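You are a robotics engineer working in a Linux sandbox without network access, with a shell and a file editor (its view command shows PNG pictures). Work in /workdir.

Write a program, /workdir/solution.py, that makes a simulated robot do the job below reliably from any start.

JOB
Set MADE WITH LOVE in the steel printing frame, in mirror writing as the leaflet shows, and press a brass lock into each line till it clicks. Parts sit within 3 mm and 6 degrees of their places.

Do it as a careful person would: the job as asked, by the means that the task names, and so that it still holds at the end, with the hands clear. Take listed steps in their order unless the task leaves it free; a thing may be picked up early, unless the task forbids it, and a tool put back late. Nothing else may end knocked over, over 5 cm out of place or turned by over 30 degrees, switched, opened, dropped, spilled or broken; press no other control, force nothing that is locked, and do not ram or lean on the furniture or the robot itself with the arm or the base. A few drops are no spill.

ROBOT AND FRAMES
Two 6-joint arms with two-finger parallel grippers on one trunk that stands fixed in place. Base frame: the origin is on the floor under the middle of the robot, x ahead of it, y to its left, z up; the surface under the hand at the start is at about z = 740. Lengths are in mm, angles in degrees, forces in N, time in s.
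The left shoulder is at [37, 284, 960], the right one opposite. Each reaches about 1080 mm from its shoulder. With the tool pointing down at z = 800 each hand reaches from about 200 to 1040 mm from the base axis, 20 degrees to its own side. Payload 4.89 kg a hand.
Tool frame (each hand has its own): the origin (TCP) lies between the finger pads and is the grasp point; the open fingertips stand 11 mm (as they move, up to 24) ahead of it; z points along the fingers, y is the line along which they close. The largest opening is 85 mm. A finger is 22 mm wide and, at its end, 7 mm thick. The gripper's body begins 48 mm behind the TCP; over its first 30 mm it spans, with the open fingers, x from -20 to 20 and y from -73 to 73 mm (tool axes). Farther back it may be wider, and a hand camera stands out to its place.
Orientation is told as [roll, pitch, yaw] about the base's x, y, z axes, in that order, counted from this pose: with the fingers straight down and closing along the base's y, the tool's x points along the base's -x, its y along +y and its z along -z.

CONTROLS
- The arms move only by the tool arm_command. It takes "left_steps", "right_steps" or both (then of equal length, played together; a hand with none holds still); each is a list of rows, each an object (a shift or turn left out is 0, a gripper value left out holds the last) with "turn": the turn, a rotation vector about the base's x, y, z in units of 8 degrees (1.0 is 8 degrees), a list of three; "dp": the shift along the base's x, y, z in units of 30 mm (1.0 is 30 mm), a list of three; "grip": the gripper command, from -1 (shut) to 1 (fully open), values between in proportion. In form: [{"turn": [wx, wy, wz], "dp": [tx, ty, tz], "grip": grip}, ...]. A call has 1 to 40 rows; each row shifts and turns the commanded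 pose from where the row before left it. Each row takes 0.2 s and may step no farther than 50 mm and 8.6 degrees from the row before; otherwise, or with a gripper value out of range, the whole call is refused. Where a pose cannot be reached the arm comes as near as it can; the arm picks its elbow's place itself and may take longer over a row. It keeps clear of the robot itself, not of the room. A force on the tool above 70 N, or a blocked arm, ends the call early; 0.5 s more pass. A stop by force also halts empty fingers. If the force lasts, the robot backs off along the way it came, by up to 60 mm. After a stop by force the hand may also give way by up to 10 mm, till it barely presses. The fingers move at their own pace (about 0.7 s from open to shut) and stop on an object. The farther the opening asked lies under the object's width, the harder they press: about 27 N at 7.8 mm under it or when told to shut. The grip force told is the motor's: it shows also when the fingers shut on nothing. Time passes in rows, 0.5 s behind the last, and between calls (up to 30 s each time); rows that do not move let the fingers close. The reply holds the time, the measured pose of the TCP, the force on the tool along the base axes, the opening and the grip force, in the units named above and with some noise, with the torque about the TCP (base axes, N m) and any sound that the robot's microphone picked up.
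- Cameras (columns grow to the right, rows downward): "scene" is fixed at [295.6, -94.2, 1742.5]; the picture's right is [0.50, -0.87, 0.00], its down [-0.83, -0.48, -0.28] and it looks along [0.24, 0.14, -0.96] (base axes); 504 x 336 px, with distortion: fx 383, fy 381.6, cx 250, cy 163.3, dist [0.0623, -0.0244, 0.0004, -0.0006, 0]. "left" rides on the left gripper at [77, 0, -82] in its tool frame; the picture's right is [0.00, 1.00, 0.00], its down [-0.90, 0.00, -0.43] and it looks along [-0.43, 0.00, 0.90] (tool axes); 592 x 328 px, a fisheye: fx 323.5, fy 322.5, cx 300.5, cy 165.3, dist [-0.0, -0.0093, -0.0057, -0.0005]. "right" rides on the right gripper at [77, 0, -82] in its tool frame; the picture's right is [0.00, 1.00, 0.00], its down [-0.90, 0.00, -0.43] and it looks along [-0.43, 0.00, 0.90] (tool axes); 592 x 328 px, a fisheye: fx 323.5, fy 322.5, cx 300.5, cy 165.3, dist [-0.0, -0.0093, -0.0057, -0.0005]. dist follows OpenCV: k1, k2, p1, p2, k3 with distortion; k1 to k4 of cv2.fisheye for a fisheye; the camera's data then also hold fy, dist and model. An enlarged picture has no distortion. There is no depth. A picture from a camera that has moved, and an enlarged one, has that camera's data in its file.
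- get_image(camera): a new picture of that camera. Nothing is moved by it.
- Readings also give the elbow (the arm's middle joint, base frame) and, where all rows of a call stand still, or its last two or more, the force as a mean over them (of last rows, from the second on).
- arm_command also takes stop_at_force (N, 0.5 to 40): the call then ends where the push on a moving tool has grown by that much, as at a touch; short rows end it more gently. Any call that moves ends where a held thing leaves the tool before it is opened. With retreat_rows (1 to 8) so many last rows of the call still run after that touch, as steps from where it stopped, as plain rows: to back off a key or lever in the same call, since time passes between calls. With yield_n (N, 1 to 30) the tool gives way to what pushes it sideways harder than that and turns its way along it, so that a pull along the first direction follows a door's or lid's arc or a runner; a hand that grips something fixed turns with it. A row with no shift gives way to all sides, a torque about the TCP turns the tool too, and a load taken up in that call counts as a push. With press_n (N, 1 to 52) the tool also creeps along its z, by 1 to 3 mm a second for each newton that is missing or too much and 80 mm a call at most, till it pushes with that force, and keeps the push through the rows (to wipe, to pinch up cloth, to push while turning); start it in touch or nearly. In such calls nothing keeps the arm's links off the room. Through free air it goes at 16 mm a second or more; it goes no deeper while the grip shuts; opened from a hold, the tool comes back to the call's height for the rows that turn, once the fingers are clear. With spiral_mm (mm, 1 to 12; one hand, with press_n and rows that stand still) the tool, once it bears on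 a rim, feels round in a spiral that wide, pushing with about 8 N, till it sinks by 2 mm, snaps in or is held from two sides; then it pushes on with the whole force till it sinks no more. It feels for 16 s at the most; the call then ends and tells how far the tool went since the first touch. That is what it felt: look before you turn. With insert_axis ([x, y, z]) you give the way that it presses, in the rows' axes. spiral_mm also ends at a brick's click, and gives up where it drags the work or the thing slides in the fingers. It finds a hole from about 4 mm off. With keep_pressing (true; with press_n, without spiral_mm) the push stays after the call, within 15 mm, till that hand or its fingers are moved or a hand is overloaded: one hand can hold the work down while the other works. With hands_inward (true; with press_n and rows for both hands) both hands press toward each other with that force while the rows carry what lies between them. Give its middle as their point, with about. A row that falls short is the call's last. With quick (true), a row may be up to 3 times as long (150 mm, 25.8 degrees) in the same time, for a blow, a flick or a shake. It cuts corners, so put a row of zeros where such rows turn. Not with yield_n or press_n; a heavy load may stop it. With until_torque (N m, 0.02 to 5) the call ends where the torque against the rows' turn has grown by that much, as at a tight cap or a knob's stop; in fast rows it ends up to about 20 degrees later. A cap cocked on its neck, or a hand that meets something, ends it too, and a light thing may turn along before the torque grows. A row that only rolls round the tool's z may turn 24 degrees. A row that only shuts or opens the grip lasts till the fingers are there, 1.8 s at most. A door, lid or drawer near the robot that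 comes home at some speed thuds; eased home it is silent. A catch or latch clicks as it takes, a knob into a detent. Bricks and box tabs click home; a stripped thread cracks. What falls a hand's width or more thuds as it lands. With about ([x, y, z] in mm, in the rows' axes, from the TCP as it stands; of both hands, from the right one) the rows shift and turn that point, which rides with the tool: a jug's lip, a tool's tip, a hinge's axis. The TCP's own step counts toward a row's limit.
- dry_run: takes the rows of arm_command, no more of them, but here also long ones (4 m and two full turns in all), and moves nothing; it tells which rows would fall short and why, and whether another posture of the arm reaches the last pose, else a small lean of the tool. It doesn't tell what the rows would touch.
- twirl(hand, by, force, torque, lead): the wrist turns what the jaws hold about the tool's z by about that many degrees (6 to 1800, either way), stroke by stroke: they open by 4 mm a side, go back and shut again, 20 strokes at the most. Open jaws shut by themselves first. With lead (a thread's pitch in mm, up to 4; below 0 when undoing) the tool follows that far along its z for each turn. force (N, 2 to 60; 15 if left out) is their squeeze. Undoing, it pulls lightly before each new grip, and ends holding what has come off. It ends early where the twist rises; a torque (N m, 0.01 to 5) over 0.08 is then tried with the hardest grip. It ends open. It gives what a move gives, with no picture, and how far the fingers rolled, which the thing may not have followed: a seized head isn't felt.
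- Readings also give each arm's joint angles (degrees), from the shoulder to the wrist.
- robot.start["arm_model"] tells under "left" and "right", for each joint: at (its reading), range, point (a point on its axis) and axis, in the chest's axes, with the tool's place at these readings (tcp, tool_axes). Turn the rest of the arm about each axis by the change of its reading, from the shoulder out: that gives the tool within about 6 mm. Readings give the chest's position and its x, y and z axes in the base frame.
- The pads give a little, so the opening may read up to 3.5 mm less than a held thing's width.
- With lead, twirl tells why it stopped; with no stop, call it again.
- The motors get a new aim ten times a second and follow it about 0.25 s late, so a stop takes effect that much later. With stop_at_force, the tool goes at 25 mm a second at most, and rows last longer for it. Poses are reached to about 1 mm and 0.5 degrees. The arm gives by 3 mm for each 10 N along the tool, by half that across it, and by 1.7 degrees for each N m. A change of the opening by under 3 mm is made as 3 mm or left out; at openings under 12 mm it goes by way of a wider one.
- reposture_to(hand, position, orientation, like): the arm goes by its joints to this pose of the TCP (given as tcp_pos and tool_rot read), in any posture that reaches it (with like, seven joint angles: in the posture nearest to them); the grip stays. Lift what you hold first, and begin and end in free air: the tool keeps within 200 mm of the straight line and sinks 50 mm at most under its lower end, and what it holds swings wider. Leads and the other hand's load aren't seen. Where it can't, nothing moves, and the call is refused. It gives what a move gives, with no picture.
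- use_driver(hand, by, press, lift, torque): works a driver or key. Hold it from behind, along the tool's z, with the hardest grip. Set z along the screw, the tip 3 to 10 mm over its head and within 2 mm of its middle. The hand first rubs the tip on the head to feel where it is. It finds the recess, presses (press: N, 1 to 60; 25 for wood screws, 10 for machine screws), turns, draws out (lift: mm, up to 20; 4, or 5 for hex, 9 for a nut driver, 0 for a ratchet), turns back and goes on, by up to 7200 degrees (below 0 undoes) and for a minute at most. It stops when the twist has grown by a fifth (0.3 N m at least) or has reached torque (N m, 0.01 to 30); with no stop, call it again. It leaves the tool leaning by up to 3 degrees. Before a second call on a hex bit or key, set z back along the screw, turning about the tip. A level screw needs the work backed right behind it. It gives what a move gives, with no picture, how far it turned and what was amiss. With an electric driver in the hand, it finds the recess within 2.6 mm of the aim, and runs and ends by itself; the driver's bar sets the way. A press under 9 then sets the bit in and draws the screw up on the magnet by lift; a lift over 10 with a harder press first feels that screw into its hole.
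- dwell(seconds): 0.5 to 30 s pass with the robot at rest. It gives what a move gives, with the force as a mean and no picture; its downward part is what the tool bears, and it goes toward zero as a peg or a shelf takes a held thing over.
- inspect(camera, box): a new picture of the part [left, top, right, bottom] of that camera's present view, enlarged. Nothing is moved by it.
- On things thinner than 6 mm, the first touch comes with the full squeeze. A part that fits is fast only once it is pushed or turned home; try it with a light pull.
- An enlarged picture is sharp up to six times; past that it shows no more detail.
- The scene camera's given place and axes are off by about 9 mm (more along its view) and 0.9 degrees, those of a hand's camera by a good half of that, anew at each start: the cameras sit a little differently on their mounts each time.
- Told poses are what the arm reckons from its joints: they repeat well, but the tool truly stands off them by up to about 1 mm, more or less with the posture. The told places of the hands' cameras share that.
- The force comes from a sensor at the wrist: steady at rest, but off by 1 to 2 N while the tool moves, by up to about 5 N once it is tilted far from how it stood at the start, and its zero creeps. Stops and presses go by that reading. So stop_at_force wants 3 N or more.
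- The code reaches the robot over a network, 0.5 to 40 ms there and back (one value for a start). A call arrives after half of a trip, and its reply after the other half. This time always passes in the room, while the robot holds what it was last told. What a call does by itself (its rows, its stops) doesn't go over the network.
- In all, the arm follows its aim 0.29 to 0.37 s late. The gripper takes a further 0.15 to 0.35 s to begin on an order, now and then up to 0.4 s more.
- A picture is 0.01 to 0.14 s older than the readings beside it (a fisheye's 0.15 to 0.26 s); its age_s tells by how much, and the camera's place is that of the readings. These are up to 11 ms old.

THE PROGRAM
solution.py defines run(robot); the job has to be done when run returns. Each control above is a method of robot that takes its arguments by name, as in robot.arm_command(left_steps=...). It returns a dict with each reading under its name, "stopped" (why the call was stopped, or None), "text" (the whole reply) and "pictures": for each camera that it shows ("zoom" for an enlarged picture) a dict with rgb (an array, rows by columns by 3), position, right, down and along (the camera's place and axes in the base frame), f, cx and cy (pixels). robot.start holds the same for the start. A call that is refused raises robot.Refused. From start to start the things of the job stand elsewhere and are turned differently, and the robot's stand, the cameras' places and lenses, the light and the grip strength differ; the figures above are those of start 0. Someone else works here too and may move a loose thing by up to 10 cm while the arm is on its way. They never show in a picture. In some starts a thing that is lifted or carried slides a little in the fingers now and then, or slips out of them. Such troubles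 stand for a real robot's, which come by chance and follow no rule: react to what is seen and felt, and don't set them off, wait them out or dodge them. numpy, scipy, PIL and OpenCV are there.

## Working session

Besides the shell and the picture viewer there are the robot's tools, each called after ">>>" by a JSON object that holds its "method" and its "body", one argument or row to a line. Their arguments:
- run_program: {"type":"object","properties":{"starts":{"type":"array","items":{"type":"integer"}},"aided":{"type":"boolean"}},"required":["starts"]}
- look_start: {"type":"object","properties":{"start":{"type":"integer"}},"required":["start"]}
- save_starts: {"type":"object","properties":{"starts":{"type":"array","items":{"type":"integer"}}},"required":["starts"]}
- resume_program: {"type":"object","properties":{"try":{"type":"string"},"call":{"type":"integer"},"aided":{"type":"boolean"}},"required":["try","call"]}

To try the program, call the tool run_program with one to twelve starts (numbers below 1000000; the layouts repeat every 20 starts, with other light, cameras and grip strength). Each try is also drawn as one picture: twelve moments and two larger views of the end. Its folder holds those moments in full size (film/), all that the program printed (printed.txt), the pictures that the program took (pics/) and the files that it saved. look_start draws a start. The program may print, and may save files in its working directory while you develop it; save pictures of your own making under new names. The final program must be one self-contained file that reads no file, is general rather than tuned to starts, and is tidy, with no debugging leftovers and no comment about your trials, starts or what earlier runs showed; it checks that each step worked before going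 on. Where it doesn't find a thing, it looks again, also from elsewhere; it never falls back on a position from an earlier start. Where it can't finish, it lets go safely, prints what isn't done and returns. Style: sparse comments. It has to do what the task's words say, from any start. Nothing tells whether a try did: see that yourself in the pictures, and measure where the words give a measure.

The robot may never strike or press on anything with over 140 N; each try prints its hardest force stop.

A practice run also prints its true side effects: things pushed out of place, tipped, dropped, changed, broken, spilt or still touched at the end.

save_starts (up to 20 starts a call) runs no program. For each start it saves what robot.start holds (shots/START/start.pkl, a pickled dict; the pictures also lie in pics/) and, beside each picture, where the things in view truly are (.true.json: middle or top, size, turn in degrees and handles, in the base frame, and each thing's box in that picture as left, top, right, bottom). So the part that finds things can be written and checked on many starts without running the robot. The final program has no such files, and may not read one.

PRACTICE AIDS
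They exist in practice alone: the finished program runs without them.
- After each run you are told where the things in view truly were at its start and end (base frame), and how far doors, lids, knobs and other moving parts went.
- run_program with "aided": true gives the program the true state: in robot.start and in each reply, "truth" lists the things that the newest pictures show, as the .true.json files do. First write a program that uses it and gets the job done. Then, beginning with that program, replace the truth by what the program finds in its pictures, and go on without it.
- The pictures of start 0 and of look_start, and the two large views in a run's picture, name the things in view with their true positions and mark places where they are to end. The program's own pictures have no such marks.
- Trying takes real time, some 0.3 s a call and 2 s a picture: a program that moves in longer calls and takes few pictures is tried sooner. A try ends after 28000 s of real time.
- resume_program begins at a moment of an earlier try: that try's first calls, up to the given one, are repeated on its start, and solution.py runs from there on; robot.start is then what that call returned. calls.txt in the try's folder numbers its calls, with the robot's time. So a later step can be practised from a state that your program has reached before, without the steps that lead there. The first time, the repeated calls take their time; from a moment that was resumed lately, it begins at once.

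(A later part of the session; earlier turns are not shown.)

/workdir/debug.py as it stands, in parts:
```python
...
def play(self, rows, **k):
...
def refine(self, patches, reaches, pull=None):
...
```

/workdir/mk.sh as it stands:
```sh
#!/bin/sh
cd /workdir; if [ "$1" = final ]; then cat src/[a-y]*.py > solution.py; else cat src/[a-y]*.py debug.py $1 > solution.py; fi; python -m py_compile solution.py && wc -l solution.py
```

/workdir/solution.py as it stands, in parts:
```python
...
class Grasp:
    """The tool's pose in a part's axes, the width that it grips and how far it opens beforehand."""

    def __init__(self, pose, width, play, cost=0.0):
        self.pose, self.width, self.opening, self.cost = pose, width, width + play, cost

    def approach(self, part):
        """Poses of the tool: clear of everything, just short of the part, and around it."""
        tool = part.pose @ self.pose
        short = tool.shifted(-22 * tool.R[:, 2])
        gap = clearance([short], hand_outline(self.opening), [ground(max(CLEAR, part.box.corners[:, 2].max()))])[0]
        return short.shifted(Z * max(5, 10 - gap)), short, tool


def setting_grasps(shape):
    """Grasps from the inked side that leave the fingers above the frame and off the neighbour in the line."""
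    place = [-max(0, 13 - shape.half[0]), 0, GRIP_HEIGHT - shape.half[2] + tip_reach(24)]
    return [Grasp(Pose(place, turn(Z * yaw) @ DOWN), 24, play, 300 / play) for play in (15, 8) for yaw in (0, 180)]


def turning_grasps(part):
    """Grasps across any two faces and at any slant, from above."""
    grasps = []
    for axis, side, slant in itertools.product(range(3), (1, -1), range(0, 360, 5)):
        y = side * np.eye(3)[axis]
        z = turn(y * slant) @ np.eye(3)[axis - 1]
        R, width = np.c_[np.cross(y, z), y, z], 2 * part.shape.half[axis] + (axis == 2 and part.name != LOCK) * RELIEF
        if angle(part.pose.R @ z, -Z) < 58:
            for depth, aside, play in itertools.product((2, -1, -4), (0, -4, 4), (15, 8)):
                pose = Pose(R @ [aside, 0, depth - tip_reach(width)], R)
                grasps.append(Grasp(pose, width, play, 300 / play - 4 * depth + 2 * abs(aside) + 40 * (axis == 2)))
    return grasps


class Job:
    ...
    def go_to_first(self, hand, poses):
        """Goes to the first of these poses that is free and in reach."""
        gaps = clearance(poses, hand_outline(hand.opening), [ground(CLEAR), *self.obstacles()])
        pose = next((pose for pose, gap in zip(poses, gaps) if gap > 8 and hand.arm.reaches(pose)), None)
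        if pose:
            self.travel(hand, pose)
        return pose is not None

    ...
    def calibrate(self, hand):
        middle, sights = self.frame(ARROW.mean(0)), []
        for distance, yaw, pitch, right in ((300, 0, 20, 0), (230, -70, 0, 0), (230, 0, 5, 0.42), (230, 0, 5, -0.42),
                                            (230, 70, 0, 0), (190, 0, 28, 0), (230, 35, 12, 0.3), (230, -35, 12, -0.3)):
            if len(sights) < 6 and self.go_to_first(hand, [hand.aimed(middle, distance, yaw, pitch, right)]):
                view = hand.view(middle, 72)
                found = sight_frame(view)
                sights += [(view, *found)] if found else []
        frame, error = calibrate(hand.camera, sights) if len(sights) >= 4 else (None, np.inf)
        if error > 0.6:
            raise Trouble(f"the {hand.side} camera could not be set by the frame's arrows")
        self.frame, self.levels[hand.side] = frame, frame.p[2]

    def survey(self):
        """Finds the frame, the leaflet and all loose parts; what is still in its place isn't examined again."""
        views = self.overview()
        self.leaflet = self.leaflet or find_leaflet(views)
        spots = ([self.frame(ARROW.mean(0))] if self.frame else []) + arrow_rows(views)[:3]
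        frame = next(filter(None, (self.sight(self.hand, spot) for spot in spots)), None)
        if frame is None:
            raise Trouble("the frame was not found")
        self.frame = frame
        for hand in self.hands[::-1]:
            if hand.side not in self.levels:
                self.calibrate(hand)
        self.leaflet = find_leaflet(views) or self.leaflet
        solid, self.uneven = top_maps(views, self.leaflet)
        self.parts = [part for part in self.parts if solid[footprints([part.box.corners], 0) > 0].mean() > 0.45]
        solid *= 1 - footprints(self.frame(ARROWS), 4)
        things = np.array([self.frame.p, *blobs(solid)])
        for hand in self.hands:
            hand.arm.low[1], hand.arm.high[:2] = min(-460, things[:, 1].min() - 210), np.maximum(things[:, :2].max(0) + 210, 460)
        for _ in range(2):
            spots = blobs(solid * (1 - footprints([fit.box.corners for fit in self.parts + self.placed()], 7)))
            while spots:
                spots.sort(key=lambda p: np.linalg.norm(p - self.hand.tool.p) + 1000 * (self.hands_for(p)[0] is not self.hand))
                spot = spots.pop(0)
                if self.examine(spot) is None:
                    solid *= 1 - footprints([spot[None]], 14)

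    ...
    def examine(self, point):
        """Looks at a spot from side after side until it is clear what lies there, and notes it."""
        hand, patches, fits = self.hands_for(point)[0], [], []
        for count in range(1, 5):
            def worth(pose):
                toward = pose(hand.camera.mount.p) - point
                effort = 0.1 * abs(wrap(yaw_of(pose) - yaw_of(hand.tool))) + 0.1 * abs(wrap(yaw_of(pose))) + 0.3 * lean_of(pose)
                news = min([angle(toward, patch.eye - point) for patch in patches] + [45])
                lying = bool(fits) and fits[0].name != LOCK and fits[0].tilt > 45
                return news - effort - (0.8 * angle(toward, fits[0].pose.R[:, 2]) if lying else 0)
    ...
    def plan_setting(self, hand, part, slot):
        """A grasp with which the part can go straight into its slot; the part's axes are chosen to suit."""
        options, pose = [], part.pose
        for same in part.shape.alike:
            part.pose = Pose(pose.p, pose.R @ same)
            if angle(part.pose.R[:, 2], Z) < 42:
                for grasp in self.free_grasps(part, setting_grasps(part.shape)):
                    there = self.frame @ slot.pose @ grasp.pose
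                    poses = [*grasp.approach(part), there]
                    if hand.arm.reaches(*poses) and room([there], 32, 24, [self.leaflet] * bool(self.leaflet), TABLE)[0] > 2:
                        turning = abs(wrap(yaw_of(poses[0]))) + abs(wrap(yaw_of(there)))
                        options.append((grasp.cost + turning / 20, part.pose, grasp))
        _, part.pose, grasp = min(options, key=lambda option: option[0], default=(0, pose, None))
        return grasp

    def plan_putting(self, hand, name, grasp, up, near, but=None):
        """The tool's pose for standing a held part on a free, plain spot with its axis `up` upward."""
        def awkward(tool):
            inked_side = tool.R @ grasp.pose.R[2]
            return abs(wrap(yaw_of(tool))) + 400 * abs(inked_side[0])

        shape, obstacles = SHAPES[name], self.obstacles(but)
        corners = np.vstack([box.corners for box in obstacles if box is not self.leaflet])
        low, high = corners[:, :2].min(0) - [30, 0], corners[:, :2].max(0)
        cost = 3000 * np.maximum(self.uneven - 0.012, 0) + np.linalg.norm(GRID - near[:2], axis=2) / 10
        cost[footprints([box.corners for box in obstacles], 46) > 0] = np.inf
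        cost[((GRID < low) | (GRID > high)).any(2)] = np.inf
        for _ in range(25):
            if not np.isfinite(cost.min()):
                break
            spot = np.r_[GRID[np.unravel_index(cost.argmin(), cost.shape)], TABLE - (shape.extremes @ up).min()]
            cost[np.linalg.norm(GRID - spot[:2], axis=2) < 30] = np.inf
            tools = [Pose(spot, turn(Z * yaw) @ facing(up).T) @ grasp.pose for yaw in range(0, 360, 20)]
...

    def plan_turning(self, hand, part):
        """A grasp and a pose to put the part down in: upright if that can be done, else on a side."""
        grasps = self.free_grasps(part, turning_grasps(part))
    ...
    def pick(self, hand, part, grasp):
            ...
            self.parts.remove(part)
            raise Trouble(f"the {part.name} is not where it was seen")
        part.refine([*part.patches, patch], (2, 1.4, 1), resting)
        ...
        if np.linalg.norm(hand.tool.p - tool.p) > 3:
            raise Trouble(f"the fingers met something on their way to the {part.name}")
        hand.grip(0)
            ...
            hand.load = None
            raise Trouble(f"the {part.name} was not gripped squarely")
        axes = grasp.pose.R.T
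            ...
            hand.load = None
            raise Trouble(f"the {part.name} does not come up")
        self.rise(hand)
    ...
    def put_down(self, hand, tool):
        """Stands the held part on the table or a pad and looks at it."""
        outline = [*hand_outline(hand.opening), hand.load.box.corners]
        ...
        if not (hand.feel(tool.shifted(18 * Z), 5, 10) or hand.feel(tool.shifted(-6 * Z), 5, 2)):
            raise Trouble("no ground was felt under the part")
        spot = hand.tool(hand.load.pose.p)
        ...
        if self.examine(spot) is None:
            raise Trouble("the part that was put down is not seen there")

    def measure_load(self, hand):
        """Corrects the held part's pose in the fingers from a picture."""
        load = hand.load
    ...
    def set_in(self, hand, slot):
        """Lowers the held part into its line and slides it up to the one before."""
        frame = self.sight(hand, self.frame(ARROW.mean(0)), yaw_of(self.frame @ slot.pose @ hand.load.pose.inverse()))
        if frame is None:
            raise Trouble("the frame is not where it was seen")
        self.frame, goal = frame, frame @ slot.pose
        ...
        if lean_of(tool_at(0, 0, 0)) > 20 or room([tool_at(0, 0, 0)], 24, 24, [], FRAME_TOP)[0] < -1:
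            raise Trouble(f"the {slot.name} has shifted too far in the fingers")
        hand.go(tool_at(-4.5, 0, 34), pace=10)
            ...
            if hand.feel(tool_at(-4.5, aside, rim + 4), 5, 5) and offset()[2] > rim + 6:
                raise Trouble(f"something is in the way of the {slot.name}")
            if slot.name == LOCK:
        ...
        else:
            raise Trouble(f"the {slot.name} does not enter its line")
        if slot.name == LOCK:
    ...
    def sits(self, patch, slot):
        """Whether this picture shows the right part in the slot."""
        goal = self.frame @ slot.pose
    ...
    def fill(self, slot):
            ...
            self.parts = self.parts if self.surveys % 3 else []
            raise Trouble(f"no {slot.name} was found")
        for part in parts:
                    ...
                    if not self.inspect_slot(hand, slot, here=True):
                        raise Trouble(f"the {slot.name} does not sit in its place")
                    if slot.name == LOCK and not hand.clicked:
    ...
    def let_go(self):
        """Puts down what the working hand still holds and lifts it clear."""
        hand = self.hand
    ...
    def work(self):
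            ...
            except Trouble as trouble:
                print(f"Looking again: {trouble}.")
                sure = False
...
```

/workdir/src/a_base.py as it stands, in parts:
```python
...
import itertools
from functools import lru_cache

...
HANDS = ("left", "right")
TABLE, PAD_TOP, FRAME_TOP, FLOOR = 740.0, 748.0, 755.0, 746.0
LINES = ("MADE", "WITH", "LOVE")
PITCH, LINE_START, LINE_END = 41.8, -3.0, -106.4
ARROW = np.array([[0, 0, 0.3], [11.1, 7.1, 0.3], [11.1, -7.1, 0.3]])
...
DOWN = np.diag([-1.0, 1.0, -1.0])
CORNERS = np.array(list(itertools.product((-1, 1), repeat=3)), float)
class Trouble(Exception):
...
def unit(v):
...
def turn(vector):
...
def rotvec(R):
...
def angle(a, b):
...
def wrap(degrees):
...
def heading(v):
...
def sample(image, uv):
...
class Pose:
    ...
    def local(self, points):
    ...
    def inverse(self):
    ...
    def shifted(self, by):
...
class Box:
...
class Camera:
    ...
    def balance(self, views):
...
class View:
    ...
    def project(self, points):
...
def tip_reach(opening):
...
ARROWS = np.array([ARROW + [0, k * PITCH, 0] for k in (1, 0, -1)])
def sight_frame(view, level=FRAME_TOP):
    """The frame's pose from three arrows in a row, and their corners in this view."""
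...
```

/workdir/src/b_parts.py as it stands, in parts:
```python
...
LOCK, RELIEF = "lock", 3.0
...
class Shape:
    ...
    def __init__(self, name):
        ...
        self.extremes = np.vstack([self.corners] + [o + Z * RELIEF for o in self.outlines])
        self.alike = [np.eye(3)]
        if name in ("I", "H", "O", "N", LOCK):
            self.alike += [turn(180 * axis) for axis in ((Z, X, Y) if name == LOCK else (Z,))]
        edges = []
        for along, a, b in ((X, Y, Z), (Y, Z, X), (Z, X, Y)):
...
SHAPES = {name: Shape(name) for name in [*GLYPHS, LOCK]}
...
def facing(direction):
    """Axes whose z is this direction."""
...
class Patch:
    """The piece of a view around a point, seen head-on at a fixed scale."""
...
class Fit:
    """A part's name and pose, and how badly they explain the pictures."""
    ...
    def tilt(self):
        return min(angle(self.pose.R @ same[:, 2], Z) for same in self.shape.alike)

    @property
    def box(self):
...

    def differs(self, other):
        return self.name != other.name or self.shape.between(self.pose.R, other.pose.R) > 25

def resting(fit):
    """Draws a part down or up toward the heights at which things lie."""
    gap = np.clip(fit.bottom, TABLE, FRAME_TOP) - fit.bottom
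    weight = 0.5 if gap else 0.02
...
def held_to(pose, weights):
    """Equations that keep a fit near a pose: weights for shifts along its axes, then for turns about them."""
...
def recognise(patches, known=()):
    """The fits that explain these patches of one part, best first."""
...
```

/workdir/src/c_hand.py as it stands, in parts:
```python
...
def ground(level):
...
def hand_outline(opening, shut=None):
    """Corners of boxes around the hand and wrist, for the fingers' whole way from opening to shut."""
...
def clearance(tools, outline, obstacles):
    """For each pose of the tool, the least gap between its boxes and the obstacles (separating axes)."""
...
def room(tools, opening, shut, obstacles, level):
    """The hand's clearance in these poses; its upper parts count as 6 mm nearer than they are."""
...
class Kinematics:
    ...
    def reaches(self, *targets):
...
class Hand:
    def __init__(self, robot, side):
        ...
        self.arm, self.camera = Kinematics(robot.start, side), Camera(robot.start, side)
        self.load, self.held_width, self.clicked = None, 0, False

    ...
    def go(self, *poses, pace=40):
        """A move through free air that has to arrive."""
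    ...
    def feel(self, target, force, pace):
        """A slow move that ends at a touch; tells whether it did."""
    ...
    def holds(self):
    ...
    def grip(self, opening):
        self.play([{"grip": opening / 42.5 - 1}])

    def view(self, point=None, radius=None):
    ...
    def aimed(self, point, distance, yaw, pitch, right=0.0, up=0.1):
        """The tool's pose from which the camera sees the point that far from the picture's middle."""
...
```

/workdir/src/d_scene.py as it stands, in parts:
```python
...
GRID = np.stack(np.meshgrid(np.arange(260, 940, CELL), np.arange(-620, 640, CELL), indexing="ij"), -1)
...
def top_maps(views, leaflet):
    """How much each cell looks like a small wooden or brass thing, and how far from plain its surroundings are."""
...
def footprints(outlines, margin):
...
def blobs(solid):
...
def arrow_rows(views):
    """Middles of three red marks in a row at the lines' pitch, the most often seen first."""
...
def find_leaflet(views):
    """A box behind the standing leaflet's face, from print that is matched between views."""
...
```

View /workdir/view/m.png

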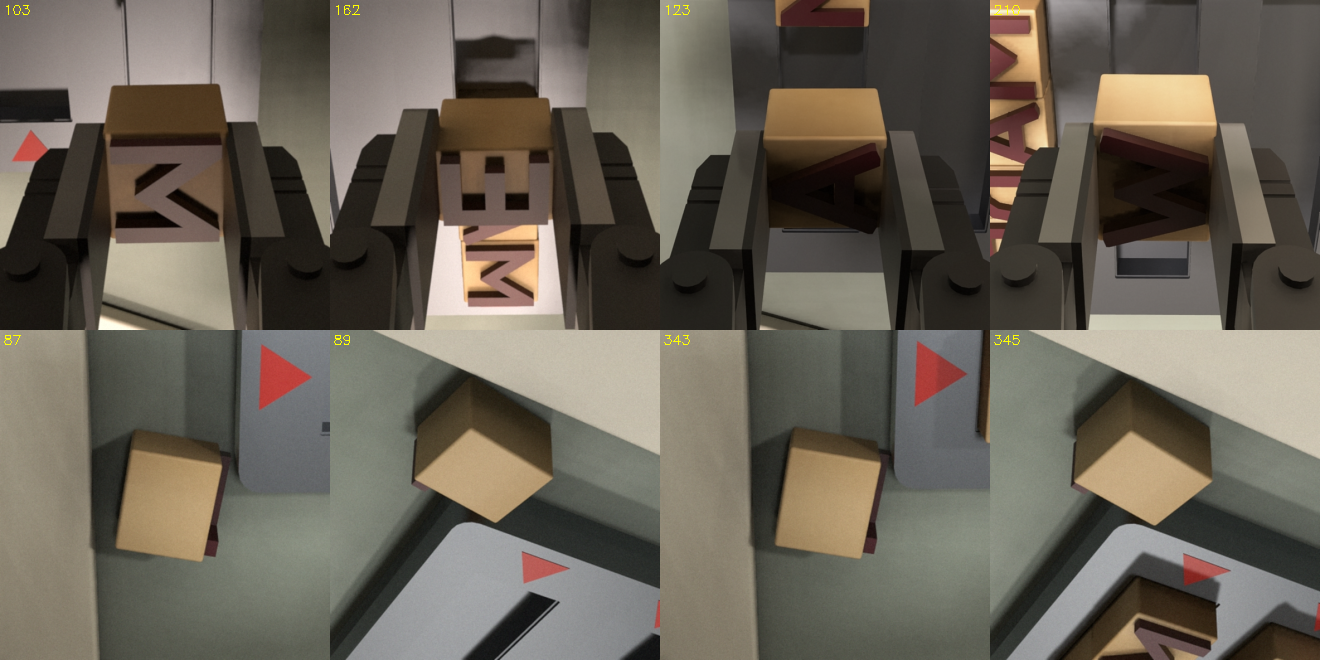

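```bash
cd /workdir; cp -r src src_v1
python - <<'E'
import re
p='src/b_parts.py'; s=open(p).read()
s=s.replace('''        self.alike = [np.eye(3)]
        if name in ("I", "H", "O", "N", LOCK):
            self.alike += [turn(180 * axis) for axis in ((Z, X, Y) if name == LOCK else (Z,))]
''','''        # Turns that leave the part as good as before, and those that only leave its look.
        self.same = [np.eye(3)] + [turn(180 * Z)] * (name in ("I", "H", "O", "N", LOCK))
        self.alike = self.same + [turn(180 * X), turn(180 * Y)] * (name == LOCK)
''')
s=s.replace('''        return min(angle(self.pose.R @ same[:, 2], Z) for same in self.shape.alike)
''','''        return angle(self.pose.R[:, 2], Z)

    @property
    def read(self):
        """Whether a picture shows the inked face."""
        return self.name == LOCK or any(angle(patch.eye - self.pose.p, self.pose.R[:, 2]) < 66 for patch in self.patches)
''')
s=s.replace('''    def differs(self, other):
''','''    def face(self, direction):
        """Takes that one of the poses of the same look whose top points most this way."""
        self.pose = Pose(self.pose.p, max((self.pose.R @ R for R in self.shape.alike), key=lambda R: R[:, 2] @ direction))

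    def differs(self, other):
''')
s=s.replace("np.clip(fit.bottom, TABLE, FRAME_TOP)","np.clip(fit.bottom, TABLE, TYPE_TOP)")
open(p,'w').write(s)
p='src/a_base.py'; s=open(p).read()
s=s.replace("TABLE, PAD_TOP, FRAME_TOP, FLOOR = 740.0, 748.0, 755.0, 746.0","TABLE, FLOOR, PAD_TOP, FRAME_TOP, TYPE_TOP = 740.0, 746.0, 748.0, 755.0, 769.0")
s=s.replace("PITCH, LINE_START, LINE_END = 41.8, -3.0, -106.4","PITCH, LINE_START = 41.8, -3.0")
open(p,'w').write(s)
p='src/c_hand.py'; s=open(p).read()
s=s.replace("self.load, self.held_width, self.clicked = None, 0, False","self.load, self.held_width, self.shut, self.clicked = None, 0, False, False")
s=s.replace('''        self.play([{"grip": opening / 42.5 - 1}])
''','''        self.shut = opening == 0
        self.play([{"grip": min(opening, 85) / 42.5 - 1}])
''')
open(p,'w').write(s)
E
cat > src/e_job.py <<'E'


# ---------------------------------------------------------------- looking about

def line_slots(row):
    edge = LINE_START
    for name in [*LINES[row], LOCK]:
        half = SHAPES[name].half
        yield Fit(name, Pose([edge - half[0], (1 - row) * PITCH, FLOOR - FRAME_TOP + half[2]], np.eye(3)))
        edge -= 2 * half[0]


ROWS = [list(line_slots(row)) for row in range(len(LINES))]
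LETTER_SLOTS = [slot for row in ROWS for slot in row[:-1]]
SLOTS = LETTER_SLOTS + [row[-1] for row in ROWS]
CLEAR = 780.0


def yaw_of(tool):
    return heading(tool.R[:, 1]) - 90


def lean_of(tool):
    return angle(tool.R[:, 2], -Z)


class Bench:
    """What is known of the table, and the hands' ways of getting about and looking at it."""

    def __init__(self, robot):
        self.hands = [Hand(robot, side) for side in HANDS]
        self.hand = self.frame = self.leaflet = self.uneven = None
        self.levels, self.parts, self.filled, self.surveys = {}, [], [], 0

    def known(self):
        return self.parts + [Fit(slot.name, self.frame @ slot.pose) for slot in self.filled]

    def obstacles(self, but=None):
        boxes = [fit.box for fit in self.known() if fit is not but]
        if self.frame:
            boxes.append(Box(self.frame @ Pose([-55, 0, -7.5], np.eye(3)), [70, 68, 7.5]))
        return boxes + ([self.leaflet] if self.leaflet else [])

    def travel(self, hand, target):
        if self.hand not in (None, hand):
            self.park(self.hand)
        self.hand = hand
        hand.travel(target, [ground(CLEAR), *self.obstacles()])

    def park(self, hand):
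        aside = 300 + (max(0, hand.sign * self.frame.p[1]) if self.frame else 0)
        hand.travel(Pose([350, hand.sign * aside, 1060], DOWN), [ground(CLEAR), *self.obstacles()])

    def hands_for(self, point):
        return sorted(self.hands, key=lambda hand: -hand.sign * (point[1] - self.frame([-55, 0, 0])[1]))

    def go_to_first(self, hand, poses):
        """Goes to the first of these poses that is free and in reach."""
        gaps = clearance(poses, hand_outline(hand.opening), [ground(CLEAR), *self.obstacles()])
        pose = next((pose for pose, gap in zip(poses, gaps) if gap > 8 and hand.arm.reaches(pose)), None)
        if pose:
            self.travel(hand, pose)
        return pose is not None

    def overview(self):
        views, shift = [], 25 * (self.surveys % 3)
        self.surveys += 1
        for hand in self.hands:
            hand.grip(85)
            own = []
            for x, y, pitch in ((330, 250, 0), (470, 250, 0), (590, 330, -8), (590, 120, -8)):
                R = turn(Y * pitch) @ DOWN
                self.travel(hand, Pose([x - shift, hand.sign * (y - shift) + 20, 1130] - R @ hand.camera.mount.p, R))
                own.append(hand.view())
            if hand.side not in self.levels:
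                hand.camera.balance(own)
            views += own
        return views

    def sight(self, hand, middle=None, yaw=0):
        """Notes the frame's pose as seen from right above its arrows, with the hand turned about as given."""
        middle = self.frame(ARROW.mean(0)) if middle is None else middle
        for distance, pitch, swing in ((175, 13, 0), (215, 2, 0), (240, 24, 30), (240, 8, -60)):
            poses = [hand.aimed(middle, distance, yaw + swing + more, pitch, up=0.2) for more in (0, 15, -15, 40, -40)]
            if self.go_to_first(hand, poses):
                found = sight_frame(hand.view(middle, 66 + abs(swing) / 2), self.levels.get(hand.side, FRAME_TOP))
                if found:
                    self.frame = found[0]
                    return True
        return False

    def calibrate(self, hand):
        middle, sights = self.frame(ARROW.mean(0)), []
        for distance, yaw, pitch, right in ((300, 0, 20, 0), (230, -70, 0, 0), (230, 0, 5, 0.42), (230, 0, 5, -0.42),
                                            (230, 70, 0, 0), (190, 0, 28, 0), (230, 35, 12, 0.3), (230, -35, 12, -0.3)):
            if len(sights) < 6 and self.go_to_first(hand, [hand.aimed(middle, distance, yaw, pitch, right)]):
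                view = hand.view(middle, 72)
                found = sight_frame(view)
                sights += [(view, *found)] if found else []
        frame, error = calibrate(hand.camera, sights) if len(sights) >= 4 else (None, np.inf)
        if error > 0.6:
            raise Trouble(f"the {hand.side} camera could not be set by the frame's arrows")
        self.frame, self.levels[hand.side] = frame, frame.p[2]

    def survey(self):
        """Finds the frame, the leaflet and all loose parts; what is still in its place isn't examined again."""
        views = self.overview()
        self.leaflet = self.leaflet or find_leaflet(views)
        spots = ([self.frame(ARROW.mean(0))] if self.frame else []) + arrow_rows(views)[:3]
        if not any(self.sight(self.hand, spot) for spot in spots):
            raise Trouble("the frame was not found")
        for hand in self.hands[::-1]:
            if hand.side not in self.levels:
                self.calibrate(hand)
        self.leaflet = find_leaflet(views) or self.leaflet
        solid, self.uneven = top_maps(views, self.leaflet)
        self.parts = [part for part in self.parts if solid[footprints([part.box.corners], 0) > 0].mean() > 0.45]
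        solid *= 1 - footprints(self.frame(ARROWS), 4)
        things = np.array([self.frame.p, *blobs(solid)])
        for hand in self.hands:
            hand.arm.low[1] = min(-460, things[:, 1].min() - 210)
            hand.arm.high[:2] = np.maximum(things[:, :2].max(0) + 210, 460)
        slot = self.open_slot()
        if self.surveys > 1 and slot and self.inspect_slot(self.hand, slot):
            self.parts = [part for part in self.parts if np.linalg.norm(part.pose.p - self.frame(slot.pose.p)) > 9]
            self.filled.append(slot)
        earlier = list(self.parts)
        for _ in range(2):
            spots = blobs(solid * (1 - footprints([fit.box.corners for fit in self.known()], 7)))
            while spots:
                spots.sort(key=lambda p: np.linalg.norm(p - self.hand.tool.p) + 1000 * (self.hands_for(p)[0] is not self.hand))
                spot = spots.pop(0)
                if self.examine(spot) is None:
                    solid *= 1 - footprints([spot[None]], 14)
        # A lock's top looks like its foot. One that lies has most likely toppled outward off its pad.
        on_pads = [part.pose.p for part in self.parts if part.bottom > PAD_TOP - 4]
        for part in self.parts:
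            if part not in earlier and on_pads:
                neighbours = sorted(on_pads, key=lambda p: np.linalg.norm(p - part.pose.p))[:5]
                part.face(Z + 0.7 * unit(part.pose.p - np.mean(neighbours, 0)))

    def patch(self, hand, point, but=None):
        return Patch(hand.view(point, 36), point, [fit.box for fit in self.known() if fit is not but])

    def examine(self, point, top=Z):
        """Looks at a spot from side after side until it is clear what lies there, and notes it."""
        hand, patches, fits = self.hands_for(point)[0], [], []

        def worth(pose):
            toward = pose(hand.camera.mount.p) - point
            effort = 0.1 * (abs(wrap(yaw_of(pose) - yaw_of(hand.tool))) + abs(wrap(yaw_of(pose)))) + 0.3 * lean_of(pose)
            news = min([angle(toward, patch.eye - point) for patch in patches] + [45])
            lying = bool(fits) and fits[0].name != LOCK and fits[0].tilt > 45
            return news - effort - (0.8 * angle(toward, fits[0].pose.R[:, 2]) if lying else 0)

        for count in range(1, 6):
            poses = [hand.aimed(point, 215, yaw, pitch) for yaw in range(-160, 161, 20) for pitch in (0, -14, -28)]
            if not self.go_to_first(hand, sorted(poses, key=worth, reverse=True)):
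                break
            patches = patches + [self.patch(hand, point)]
            fits = recognise(patches, fits)
            if not fits or fits[0].support < 0.45:
                if count > 1:
                    break
                continue
            best, point = fits[0], fits[0].pose.p
            lead = min([fit.cost for fit in fits[1:]] + [np.inf]) - best.cost
            if best.read and best.support > 0.7 and lead > 20 and (count > 1 or (best.tilt < 5 and best.name != LOCK)):
                break
        if not fits or fits[0].support < 0.55 or fits[0].cost > 330:
            return None
        if any(np.linalg.norm(fits[0].pose.p - fit.pose.p) < 9 for fit in self.known()):
            return None
        fits[0].face(top)
        self.parts.append(fits[0])
        return fits[0]

    def open_slot(self):
        return next((slot for slot in SLOTS if slot not in self.filled), None)

    def sits(self, patch, slot):
        """Whether this picture shows the right part in the slot."""
        goal = self.frame @ slot.pose
        fit = Fit(slot.name, goal).refine([patch], (2.5, 1.7, 1.2, 1), held_to(goal, [0.05, 0.05, 5, 3, 3, 0.05]))
        miss = goal.inverse() @ fit.pose
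        face = patch.project(fit.pose(fit.shape.half * (0.5 * CORNERS * [1, 1, 0] + Z)))
        covered = sample(patch.brass if slot.name == LOCK else patch.solid, face).mean()
        return fit.support > 0.5 and covered > 0.3 and np.linalg.norm(miss.p) < 2.8 and np.linalg.norm(rotvec(miss.R)) < 4

    def inspect_slot(self, hand, slot):
        """Checks a slot from where the hand is, and before giving up from elsewhere."""
        point = self.frame(slot.pose.p)
        for yaw, pitch in ((None, None), (0, 10), (70, 0), (-70, 18)):
            if yaw is None or self.go_to_first(hand, [hand.aimed(point, 190, yaw, pitch)]):
                if self.sits(Patch(hand.view(point, 36), point), slot):
                    return True
        return False


# ---------------------------------------------------------------- grasps

GRIP_HEIGHT = 11.5
FACE = np.array(list(itertools.product(np.linspace(-0.9, 0.9, 10), repeat=2)))


class Grasp:
    """The tool's pose in a part's axes, the width that it grips and how far it opens beforehand."""

    def __init__(self, pose, width, play, cost=0.0):
        self.pose, self.width, self.opening, self.cost = pose, width, width + play, cost + 300 / play

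    def approach(self, part):
        """Poses of the tool: clear of everything, just short of the part, and around it."""
        tool = part.pose @ self.pose
        short = tool.shifted(-22 * tool.R[:, 2])
        gap = clearance([short], hand_outline(self.opening), [ground(max(CLEAR, part.box.corners[:, 2].max()))])[0]
        return short.shifted(Z * max(5, 10 - gap)), short, tool


def setting_grasps(shape):
    """Grasps from the inked side that leave the fingers above the frame and off the neighbour in the line."""
    place = [-max(0, 13 - shape.half[0]), 0, GRIP_HEIGHT - shape.half[2] + tip_reach(24)]
    return [Grasp(Pose(place, turn(Z * yaw) @ DOWN), 24, play) for play in (15, 8) for yaw in (0, 180)]


def turning_grasps(part):
    """Grasps across any two faces and at any slant, from above."""
    grasps, half = [], part.shape.half
    for axis, side, slant in itertools.product(range(3), (1, -1), range(0, 360, 5)):
        y = side * np.eye(3)[axis]
        z = turn(y * slant) @ np.eye(3)[axis - 1]
        if angle(part.pose.R @ z, -Z) > 58:
            continue
        R, inked = np.c_[np.cross(y, z), y, z], axis == 2 and part.name != LOCK
        width, face = 2 * half[axis] + inked * RELIEF, np.insert(FACE, axis, 0, 1) * half @ R
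        for depth, aside in itertools.product((2, -1, -4, -7), (0, -4, 4, -7, 7)):
            area = 4 * half.prod() / half[axis] * np.mean((np.abs(face[:, 0] - aside) < 11) & (face[:, 2] < depth))
            if area > 60:
                pose = Pose(R @ [aside, 0, depth - tip_reach(width)], R)
                grasps += [Grasp(pose, width, play, 5000 / area + abs(aside) + 40 * inked) for play in (15, 8, 6)]
    return grasps


def gaps_of(grasps, place, obstacles, level, backs=(0,)):
    """The hand's clearance for each grasp of a part in this place."""
    gaps, sizes = np.zeros(len(grasps)), np.array([(grasp.opening, grasp.width) for grasp in grasps])
    for opening, width in np.unique(sizes, axis=0):
        chosen = np.flatnonzero((sizes == (opening, width)).all(1))
        tools = [place @ grasps[k].pose for k in chosen]
        gaps[chosen] = np.min([room([tool.shifted(-back * tool.R[:, 2]) for tool in tools], opening, width, obstacles, level)
                               for back in backs], 0)
    return gaps


def standing(shape, up):
    return Pose(Z * (TABLE - (shape.extremes @ up).min()), facing(up).T)


# ---------------------------------------------------------------- the job

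PATIENCE = 14


class Job(Bench):
    def __init__(self, robot):
        super().__init__(robot)
        self.troubles = Trouble, robot.Refused
        self.clicked, self.failed_grasps = [], []

    def free_grasps(self, part, grasps):
        """Those of the grasps for which there is room; a tight fit, a low reach and a failure add to their cost."""
        near = [box for box in self.obstacles(part) if np.linalg.norm(box.pose.p - part.pose.p) < 220 + box.half.max()]
        gaps = gaps_of(grasps, part.pose, near, TABLE if part.bottom < (TABLE + PAD_TOP) / 2 else PAD_TOP, (0, 22))
        for grasp, gap, over_pad in zip(grasps, gaps, gaps_of(grasps, part.pose, [], PAD_TOP)):
            grasp.cost += 8 * max(0, 3.5 - gap) + 3 * max(0, 1.5 - over_pad)
            for tool in self.failed_grasps:
                apart = tool.inverse() @ part.pose @ grasp.pose
                grasp.cost += 70 * (np.linalg.norm(apart.p) < 12 and angle(apart.R[:, 2], Z) < 22 and abs(apart.R[1, 1]) > 0.9)
        return list(itertools.compress(grasps, gaps > 1.2))

    def plan_setting(self, hand, part, slot):
        """A grasp with which the part can go straight into its slot; the part's axes are chosen to suit."""
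        options, pose = [], part.pose
        for same in part.shape.same if part.tilt < 42 else []:
            part.pose = Pose(pose.p, pose.R @ same)
            for grasp in self.free_grasps(part, setting_grasps(part.shape)):
                there = self.frame @ slot.pose @ grasp.pose
                poses = [*grasp.approach(part), there]
                free = room([there], 32, 24, [self.leaflet] * bool(self.leaflet), TABLE)[0] > 2
                if free and grasp.cost < 140 and hand.arm.reaches(*poses):
                    turning = abs(wrap(yaw_of(poses[0]))) + abs(wrap(yaw_of(there)))
                    options.append((grasp.cost + turning / 20, part.pose, grasp))
        _, part.pose, grasp = min(options, key=lambda option: option[0], default=(0, pose, None))
        return grasp

    def plan_putting(self, hand, shape, grasp, up, near, but=None):
        """The tool's pose for standing a held part on a free, plain spot with its axis `up` upward."""
        def awkward(tool):
            top = tool.R @ grasp.pose.R[2]
            return abs(wrap(yaw_of(tool))) + 400 * abs(top[0])

        obstacles = self.obstacles(but)
        corners = np.vstack([box.corners for box in obstacles if box is not self.leaflet])
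        low, high = corners[:, :2].min(0) - [30, 0], corners[:, :2].max(0)
        cost = 3000 * np.maximum(self.uneven - 0.012, 0) + np.linalg.norm(GRID - near[:2], axis=2) / 10
        cost[footprints([box.corners for box in obstacles], 46) > 0] = np.inf
        cost[((GRID < low) | (GRID > high)).any(2)] = np.inf
        for _ in range(25):
            if not np.isfinite(cost.min()):
                break
            spot = np.r_[GRID[np.unravel_index(cost.argmin(), cost.shape)], 0]
            cost[np.linalg.norm(GRID - spot[:2], axis=2) < 30] = np.inf
            tools = [Pose(spot, turn(Z * yaw)) @ standing(shape, up) @ grasp.pose for yaw in range(0, 360, 20)]
            gaps = clearance(tools, hand_outline(grasp.width + 15, grasp.width), obstacles)
            for tool in sorted(itertools.compress(tools, gaps > 10), key=awkward):
                if hand.arm.reaches(tool, tool.shifted(70 * Z)):
                    return tool
        return None

    def plan_turning(self, hand, part):
        """A grasp and a pose to put the part down in: upright if that can be done, else on a side."""
        grasps = self.free_grasps(part, turning_grasps(part))
        for ups in ([Z], [X, -X, Y, -Y]):
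            options, tried = [], set()
            for up in ups:
                fitting = [grasp for grasp in grasps if angle(grasp.pose.R[:, 2], -up) < 58]
                for grasp, gap in zip(fitting, gaps_of(fitting, standing(part.shape, up), [], TABLE)):
                    leans = lean_of(part.pose @ grasp.pose) ** 2 + angle(grasp.pose.R[:, 2], -up) ** 2
                    options += [(grasp.cost + leans / 60, up, grasp)] * int(gap > 2)
            for _, up, grasp in sorted(options, key=lambda option: option[0]):
                kind = (*up, *grasp.pose.R.ravel())
                if kind not in tried and hand.arm.reaches(*grasp.approach(part)):
                    there = self.plan_putting(hand, part.shape, grasp, up, part.pose.p, part)
                    if there:
                        return grasp, there
                tried.add(kind)
        return None

    def confirm(self, hand, part):
        """Looks once more at a part that is about to be grasped."""
        patch = self.patch(hand, part.pose.p, part)
        again = Fit(part.name, part.pose).refine([patch], (3, 2, 1.4, 1), held_to(part.pose, [0.3] * 6))
        if again.support < 0.5 or np.linalg.norm(np.cross(again.pose.p - part.pose.p, patch.pose.R[:, 2])) > 4:
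            self.parts.remove(part)
            raise Trouble(f"the {part.name} is not where it was seen")
        part.refine([*part.patches, patch], (2, 1.4, 1), resting)
        if part.tilt < 4:
            part.pose = Pose(part.pose.p, turn(np.degrees(np.cross(part.pose.R[:, 2], Z))) @ part.pose.R)

    def seize(self, hand, part, grasp):
        """Grips the part and lifts it with a light pull; tells whether it came up."""
        _, short, tool = grasp.approach(part)
        if not hand.feel(short, 6, 10):
            hand.feel(tool, 6, 4)
        self.failed_grasps.append(tool)
        if np.linalg.norm(hand.tool.p - tool.p) > 3:
            raise Trouble(f"the fingers met something on their way to the {part.name}")
        hand.grip(0)
        hand.held_width = grasp.width
        hand.load = Fit(part.name, Pose(hand.tool.local(part.pose.p) * [1, 0, 1], grasp.pose.R.T))
        if not hand.holds():
            raise Trouble(f"the {part.name} was not gripped squarely")
        if hand.feel(hand.tool.shifted(12 * Z), 9, 4):
            self.release(hand, 6)
            return False
        self.failed_grasps.pop()
        self.rise(hand)
        return True

    def pick(self, hand, part, grasp):
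        hand.grip(grasp.opening)
        self.travel(hand, grasp.approach(part)[0])
        self.confirm(hand, part)
        self.parts.remove(part)
        if not self.seize(hand, part, grasp):
            raise Trouble(f"the {part.name} does not come up")

    def rise(self, hand):
        outline = hand_outline(hand.opening) + ([hand.load.box.corners] if hand.load else [])
        gap = clearance([hand.tool], outline, [ground(CLEAR)])[0]
        if gap < 10:
            hand.go(hand.tool.shifted(Z * (12 - gap)), pace=15)

    def release(self, hand, play):
        if hand.shut:
            hand.grip(hand.opening + play)
        hand.load = None
        if lean_of(hand.tool) > 5 and hand.tool.p[2] < CLEAR + 30:
            hand.feel(hand.tool.shifted(-20 * hand.tool.R[:, 2]), 10, 5)
        self.rise(hand)

    def put_down(self, hand, tool):
        """Stands the held part on the table or a pad and looks at it."""
        outline = [*hand_outline(hand.opening), hand.load.box.corners]
        self.travel(hand, tool.shifted(Z * (12 - clearance([tool], outline, [ground(CLEAR)])[0])))
        if not (hand.feel(tool.shifted(18 * Z), 5, 10) or hand.feel(tool.shifted(-6 * Z), 5, 2)):
            raise Trouble("no ground was felt under the part")
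        place = hand.tool @ hand.load.pose
        self.release(hand, 15)
        if self.examine(place.p, place.R[:, 2]) is None:
            raise Trouble("the part that was put down is not seen there")

    def put_aside(self, hand):
        """Puts the held part down with that face below which is lowest now."""
        load = hand.load
        up = max([*np.eye(3), *-np.eye(3)], key=lambda axis: (hand.tool.R @ load.pose.R @ axis)[2])
        there = self.plan_putting(hand, load.shape, Grasp(load.pose.inverse(), hand.held_width, 15), up, hand.tool.p)
        if there:
            self.put_down(hand, there)
        else:
            hand.feel(hand.tool.shifted((TABLE - hand.tool.p[2]) * Z), 5, 3)
            self.release(hand, 8)
            raise Trouble(f"there is no free spot for the {load.name}")

    def shift(self, parts):
        """Moves the first of these parts that can be grasped to a free spot, more upright than it was."""
        for part in parts:
            for hand in self.hands_for(part.pose.p):
                plan = self.plan_turning(hand, part)
                if plan:
                    self.pick(hand, part, plan[0])
                    return self.put_down(hand, plan[1])
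        self.parts.remove(parts[0])
        raise Trouble(f"there is no room to grasp the {parts[0].name}")

    def measure_load(self, hand):
        """Corrects the held part's pose in the fingers from a picture."""
        load = hand.load
        point = hand.tool(load.pose.p)
        patch, fits = Patch(hand.view(point, 34), point), []
        for shift, slant in itertools.product(([0, 0, 0], [0, 0, -5], [4, 0, -2], [-4, 0, -2]), (0, -12, 12)):
            seed = patch.view.tool @ load.pose @ Pose(shift, turn(Y * slant))
            fits.append(Fit(load.name, seed).refine([patch], (3, 2, 1.4, 1, 1), held_to(seed, [0.1, 0.5, 0.25, 9, 0.1, 9])))
            if fits[0].support > 0.8:
                break
        best = max(fits, key=lambda fit: fit.support + 0.05 * (fit is fits[0]))
        if best.support > 0.55:
            seen = patch.view.tool.inverse() @ best.pose
            slant = rotvec(load.pose.R.T @ seen.R)[1]
            load.pose = Pose(seen.p, load.pose.R @ turn(Y * slant * (abs(slant) > 3.5)))

    def set_in(self, hand, slot):
        """Lowers the held part into its line and slides it up to the one before."""
        if not self.sight(hand, yaw=yaw_of(self.frame @ slot.pose @ hand.load.pose.inverse())):
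            raise Trouble("the frame is not where it was seen")
        goal, rim = self.frame @ slot.pose, FRAME_TOP - FLOOR

        def tool_at(*offset):
            return goal.shifted(goal.R @ offset) @ hand.load.pose.inverse()

        def offset():
            return goal.local(hand.tool(hand.load.pose.p))

        def slide():
            for _ in range(2):
                hand.feel(hand.tool.shifted(goal.R[:, 0] * (3 - offset()[0])), 4, 0.8)
                if offset()[0] > -1.5:
                    break

        self.travel(hand, tool_at(-4.5, 0, 46))
        for aside, force in ((0, 6), (0, 10), (0.9, 10), (-0.9, 10), (1.8, 10), (-1.8, 10)):
            if aside == 0:
                self.measure_load(hand)
                if lean_of(tool_at(0, 0, 0)) > 20 or room([tool_at(0, 0, 0)], 24, 24, [], FRAME_TOP)[0] < -1:
                    raise Trouble(f"the {slot.name} has shifted too far in the fingers")
                hand.go(tool_at(-4.5, 0, 34), pace=10)
            if hand.feel(tool_at(-4.5, aside, rim + 4), 5, 5) and offset()[2] > rim + 6:
                raise Trouble(f"something is in the way of the {slot.name}")
            if slot.name == LOCK:
                slide()
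            hand.feel(tool_at(offset()[0], aside, -6), force, 1.8)
            if offset()[2] < 4.5:
                break
            hand.go(tool_at(-4.5, aside, 46 if force == 6 else rim + 9), pace=6)
        else:
            raise Trouble(f"the {slot.name} does not enter its line")
        if slot.name == LOCK:
            hand.play([{}] * 8, press_n=22)
        else:
            slide()
        self.release(hand, 8)

    def fill(self, slot):
        """One step toward filling the slot: its part is set, or a part is moved so that it can be."""
        goal = self.frame @ slot.pose
        way = [CORNERS * (slot.shape.half + [6, 14, 25]) + [-7, 0, 25]]
        blocking = [part for part in self.parts if clearance([goal], way, [part.box])[0] < 0]
        parts = sorted((part for part in self.parts if part.name == slot.name and part.read), key=lambda part: part.tilt)
        for part in parts:
            for hand in self.hands_for(part.pose.p):
                grasp = all(other is part for other in blocking) and self.plan_setting(hand, part, slot)
                if grasp:
                    self.pick(hand, part, grasp)
                    self.set_in(hand, slot)
                    if not self.inspect_slot(hand, slot):
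                        raise Trouble(f"the {slot.name} does not sit in its place")
                    return self.filled.append(slot)
        if not parts and slot.name != LOCK:
            lying = [part for part in self.parts if part.name != LOCK and part.tilt > 45]
            doubtful = [part for part in lying if not part.read or self.surveys > 2]
            parts = sorted(doubtful, key=lambda part: abs(part.shape.half[0] - slot.shape.half[0]) + 9 * part.read)
        if not blocking and not parts:
            self.parts = self.parts if self.surveys % 3 else []
            raise Trouble(f"no {slot.name} was found")
        self.shift(blocking or parts)

    def secure(self, slot):
        """Presses a lock till it clicks. One that won't, and isn't fast either, is on its head and is taken out."""
        hand, lock = self.hand, Fit(LOCK, self.frame @ slot.pose)
        grasp = min(setting_grasps(lock.shape)[2:], key=lambda grasp: abs(wrap(yaw_of(lock.pose @ grasp.pose))))
        if not any(hand.clicked for hand in self.hands):
            top = lock.pose @ Pose([-5.5, 0, lock.shape.half[2] + tip_reach(0)], grasp.pose.R)
            hand.grip(0)
            self.travel(hand, top.shifted(30 * Z))
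            hand.feel(top.shifted(-3 * Z), 5, 2.5)
            for force in (30, 45):
                if not hand.clicked and abs(hand.tool.p[2] - top.p[2]) < 4:
                    hand.play([{}] * 8, press_n=force)
            self.rise(hand)
        if not any(hand.clicked for hand in self.hands):
            hand.grip(grasp.opening)
            self.travel(hand, grasp.approach(lock)[0])
            self.filled.remove(slot)
            if self.seize(hand, lock, grasp):
                hand.load.face(hand.tool.R.T @ -Z)
                return self.put_aside(hand)
            self.filled.append(slot)
        self.clicked.append(slot)
        for hand in self.hands:
            hand.clicked = False

    def amiss(self):
        """The filled slots that don't look right."""
        if not self.sight(self.hand):
            raise Trouble("the frame is not where it was seen")
        self.go_to_first(self.hand, [self.hand.aimed(self.frame([-55, 0, 10]), 215, 0, 8, up=0.2)])
        return [slot for slot in self.filled if not self.inspect_slot(self.hand, slot)]

    def step(self):
        loose = [slot for slot in self.filled if slot.name == LOCK and slot not in self.clicked]
        if loose:
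            return self.secure(loose[0])
        if len(self.filled) == len(LETTER_SLOTS) and not self.clicked:
            wrong = self.amiss()
            for row in ROWS:
                spoilt = list(itertools.dropwhile(lambda slot: slot not in wrong, row))
                self.filled = [slot for slot in self.filled if slot not in spoilt]
            if wrong:
                raise Trouble(f"the {wrong[0].name} has left its place")
        self.fill(self.open_slot())

    def let_go(self):
        """Puts down what the working hand still holds and lifts it clear."""
        hand = self.hand
        if hand and hand.holds():
            self.rise(hand)
            self.put_aside(hand)
        elif hand:
            self.release(hand, 8)

    def work(self):
        idle, most, lost = 0, 0, True
        while len(self.clicked) < len(ROWS) and idle < PATIENCE:
            try:
                if lost:
                    self.let_go()
                    for hand in self.hands if self.hand is None else []:
                        self.park(hand)
                    self.survey()
                    lost = False
                self.step()
            except self.troubles as trouble:
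                print(f"Looking again: {trouble}.")
                lost = True
            progress = len(self.filled) + len(self.clicked)
            idle, most = (0, progress) if progress > most else (idle + 1, most)

    def finish(self):
        """Lets go, checks the frame, clears the hands, and tells what isn't done."""
        def check():
            for slot in self.amiss() if self.filled else []:
                self.filled.remove(slot)

        for action in (self.let_go, check, *[partial(self.park, hand) for hand in self.hands]):
            try:
                action()
            except self.troubles as trouble:
                print(f"While finishing: {trouble}.")
        return [f"the {slot.name} of {word}" for word, row in zip(LINES, ROWS) for slot in row
                if slot not in self.filled or (slot.name == LOCK and slot not in self.clicked)]


def run(robot):
    job = Job(robot)
    try:
        job.work()
    finally:
        missing = job.finish()
        print(f"Not done: {', '.join(missing)}." if missing else "MADE WITH LOVE is set and locked.")
E
sed -i 's/from functools import lru_cache/from functools import lru_cache, partial/' src/a_base.py
sed -i "s/for n in ('sight', 'examine', .*/for n in ('examine', 'plan_setting', 'plan_turning', 'pick', 'put_down', 'set_in', 'secure', 'inspect_slot', 'let_go', 'step', 'amiss'): trace(Job, n)\ntrace(Job, 'sight', lambda j, *a: show(j.frame) if j.frame else '')/" debug.py
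./mk.sh
```

```text
1568 solution.py
```

```bash
cd /workdir; cat > t9.py <<'E'
from dev import *
import time,os
class R: Refused=KeyError
rng=np.random.default_rng(int(sys.argv[1]))
def chain(j,p):
    slot=next(x for x in SLOTS if x.name==p.name); old=p.pose; out=[]
    for k in range(5):
        if any(j.plan_setting(h,p,slot) for h in j.hands_for(p.pose.p)): out.append('ok'); break
        pl=next(filter(None,(j.plan_turning(h,p) for h in j.hands_for(p.pose.p))),None)
        if not pl: out.append('NONE'); break
        l=lean_of(p.pose@pl[0].pose); p.pose=pl[1]@pl[0].pose.inverse(); out.append('(%.0f/%.0f c%.0f T%.0f)'%(l,lean_of(pl[1]),pl[0].cost,p.tilt))
    p.pose=old; return ' '.join(out)
for s in map(int,sys.argv[2:]):
    V,cams,out,T=load(s); r=R(); r.start=pickle.load(open(f'shots/{s%20}/start.pkl','rb'))
    j=Job(r); O=[v for v in V if v.name=='over']; j.frame=out[0][1]; j.leaflet=find_leaflet(O)
    solid,j.uneven=top_maps(O,j.leaflet); solid*=1-footprints(j.frame(ARROWS),4)
    G={}
    for v in V:
        if v.name=='near' and v.truth: G.setdefault(tuple(v.point),[]).append(v)
    j.parts=[recognise([Patch(v,np.array(p)) for v in vs])[0] for p,vs in G.items()]
    for p in j.parts: p.face(Z)
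    for p in j.parts:
        if p.tilt>5: t0=time.time(); print(s,'real',p.name,'T%.0f'%p.tilt,p.pose.p.round(),chain(j,p),'%.0fs'%(time.time()-t0))
    for k in range(8):
        p=j.parts[rng.integers(len(j.parts))]; old=p.pose
        up=[X,-X,Y,-Y,-Z][rng.integers(5)]
        p.pose=Pose([*old.p[:2],8],turn(Z*rng.uniform(0,360)))@standing(p.shape,up); t0=time.time()
        print(s,p.name,up,p.pose.p.round(),chain(j,p),'%.0fs'%(time.time()-t0)); p.pose=old
E
(timeout 550 python t9.py 1 24 23 > /tmp/a.txt 2>&1 &  timeout 550 python t9.py 2 21 27 > /tmp/b.txt 2>&1; wait); cat /tmp/a.txt /tmp/b.txt
```

```text
24 real lock T90 [432. 304. 752.] (1/0 c38 T90) (45/45 c60 T0) ok 2s
24 real L T90 [669. -23. 748.] (1/0 c65 T90) (0/0 c54 T90) (0/0 c54 T90) (0/0 c54 T90) (0/0 c54 T90) 3s
24 lock [0. 1. 0.] [432. 304. 760.] (50/40 c46 T0) ok 1s
24 A [1. 0. 0.] [653. 204. 759.] (45/45 c46 T0) ok 1s
24 W [-1. -0. -0.] [507. 372. 763.] (0/0 c34 T90) (35/55 c48 T0) ok 2s
24 T [-0. -0. -1.] [485. 171. 761.] (45/45 c39 T90) (40/50 c56 T0) ok 2s
24 I [0. 1. 0.] [ 533. -167.  760.] (50/40 c45 T0) ok 1s
24 E [-0. -1. -0.] [454. -21. 760.] (50/40 c45 T0) ok 1s
24 E [-1. -0. -0.] [454. -21. 757.] (40/50 c58 T0) ok 1s
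24 D [-1. -0. -0.] [557. 244. 758.] (40/50 c50 T0) ok 1s
23 real W T27 [785. 399. 757.] ok 0s
23 real O T25 [726. 174. 754.] ok 0s
23 real L T90 [597. -20. 748.] (0/0 c55 T90) (40/50 c85 T0) ok 1s
23 real E T90 [533. -19. 752.] (40/50 c57 T0) ok 1s
23 lock [1. 0. 0.] [ 654. -233.  756.] (35/55 c92 T0) ok 0s
23 lock [-1. -0. -0.] [ 638. -289.  756.] (35/55 c92 T0) ok 0s
23 A [-0. -1. -0.] [520. 434. 760.] (40/50 c44 T0) ok 1s
23 lock [0. 1. 0.] [584. 303. 760.] (50/40 c46 T0) ok 1s
23 V [-0. -0. -1.] [ 564. -212.  761.] (45/45 c39 T90) (35/55 c58 T0) ok 2s
23 T [0. 1. 0.] [722. 274. 760.] (40/50 c47 T0) ok 1s
23 L [1. 0. 0.] [597. -20. 756.] (0/0 c62 T90) (40/50 c85 T0) ok 1s
23 O [0. 1. 0.] [726. 174. 760.] (0/0 c37 T90) (40/50 c56 T0) ok 2s
21 real lock T90 [ 802. -250.  752.] (1/0 c38 T90) (45/45 c60 T0) ok 1s
21 E [-1. -0. -0.] [ 609. -213.  757.] (40/50 c78 T0) ok 1s
21 O [-0. -0. -1.] [609. 291. 761.] (45/45 c38 T90) (35/55 c53 T0) ok 2s
21 H [-0. -1. -0.] [771. 168. 760.] (35/55 c56 T0) ok 1s
21 lock [1. 0. 0.] [ 635. -277.  756.] (35/55 c92 T0) ok 1s
21 M [-1. -0. -0.] [ 599. -344.  761.] (50/40 c43 T0) ok 1s
21 T [0. 1. 0.] [686. 284. 760.] (40/50 c44 T0) ok 1s
21 V [0. 1. 0.] [ 544. -435.  760.] (40/50 c44 T0) ok 1s
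21 lock [0. 1. 0.] [ 635. -277.  760.] (45/45 c46 T0) ok 1s
27 real H T65 [750. 264. 754.] (10/15 c38 T90) (35/55 c58 T0) ok 2s
27 real O T26 [718. 174. 754.] (6/20 c39 T0) ok 1s
27 lock [-0. -0. -1.] [ 452. -271.  758.] (40/50 c49 T90) (45/45 c60 T0) ok 1s
27 H [-1. -0. -0.] [750. 264. 760.] (0/0 c82 T90) (35/55 c58 T0) ok 1s
27 T [-1. -0. -0.] [555. 203. 758.] (40/50 c50 T0) ok 1s
27 L [-0. -0. -1.] [ 688. -164.  761.] (45/45 c39 T90) (35/55 c94 T0) ok 1s
27 lock [-1. -0. -0.] [ 452. -271.  756.] (35/55 c92 T0) ok 0s
27 W [0. 1. 0.] [722. 347. 760.] (40/50 c50 T0) ok 1s
27 L [1. 0. 0.] [ 688. -164.  756.] (40/50 c63 T0) ok 0s
27 lock [-1. -0. -0.] [ 452. -271.  756.] (35/55 c92 T0) ok 0s
```

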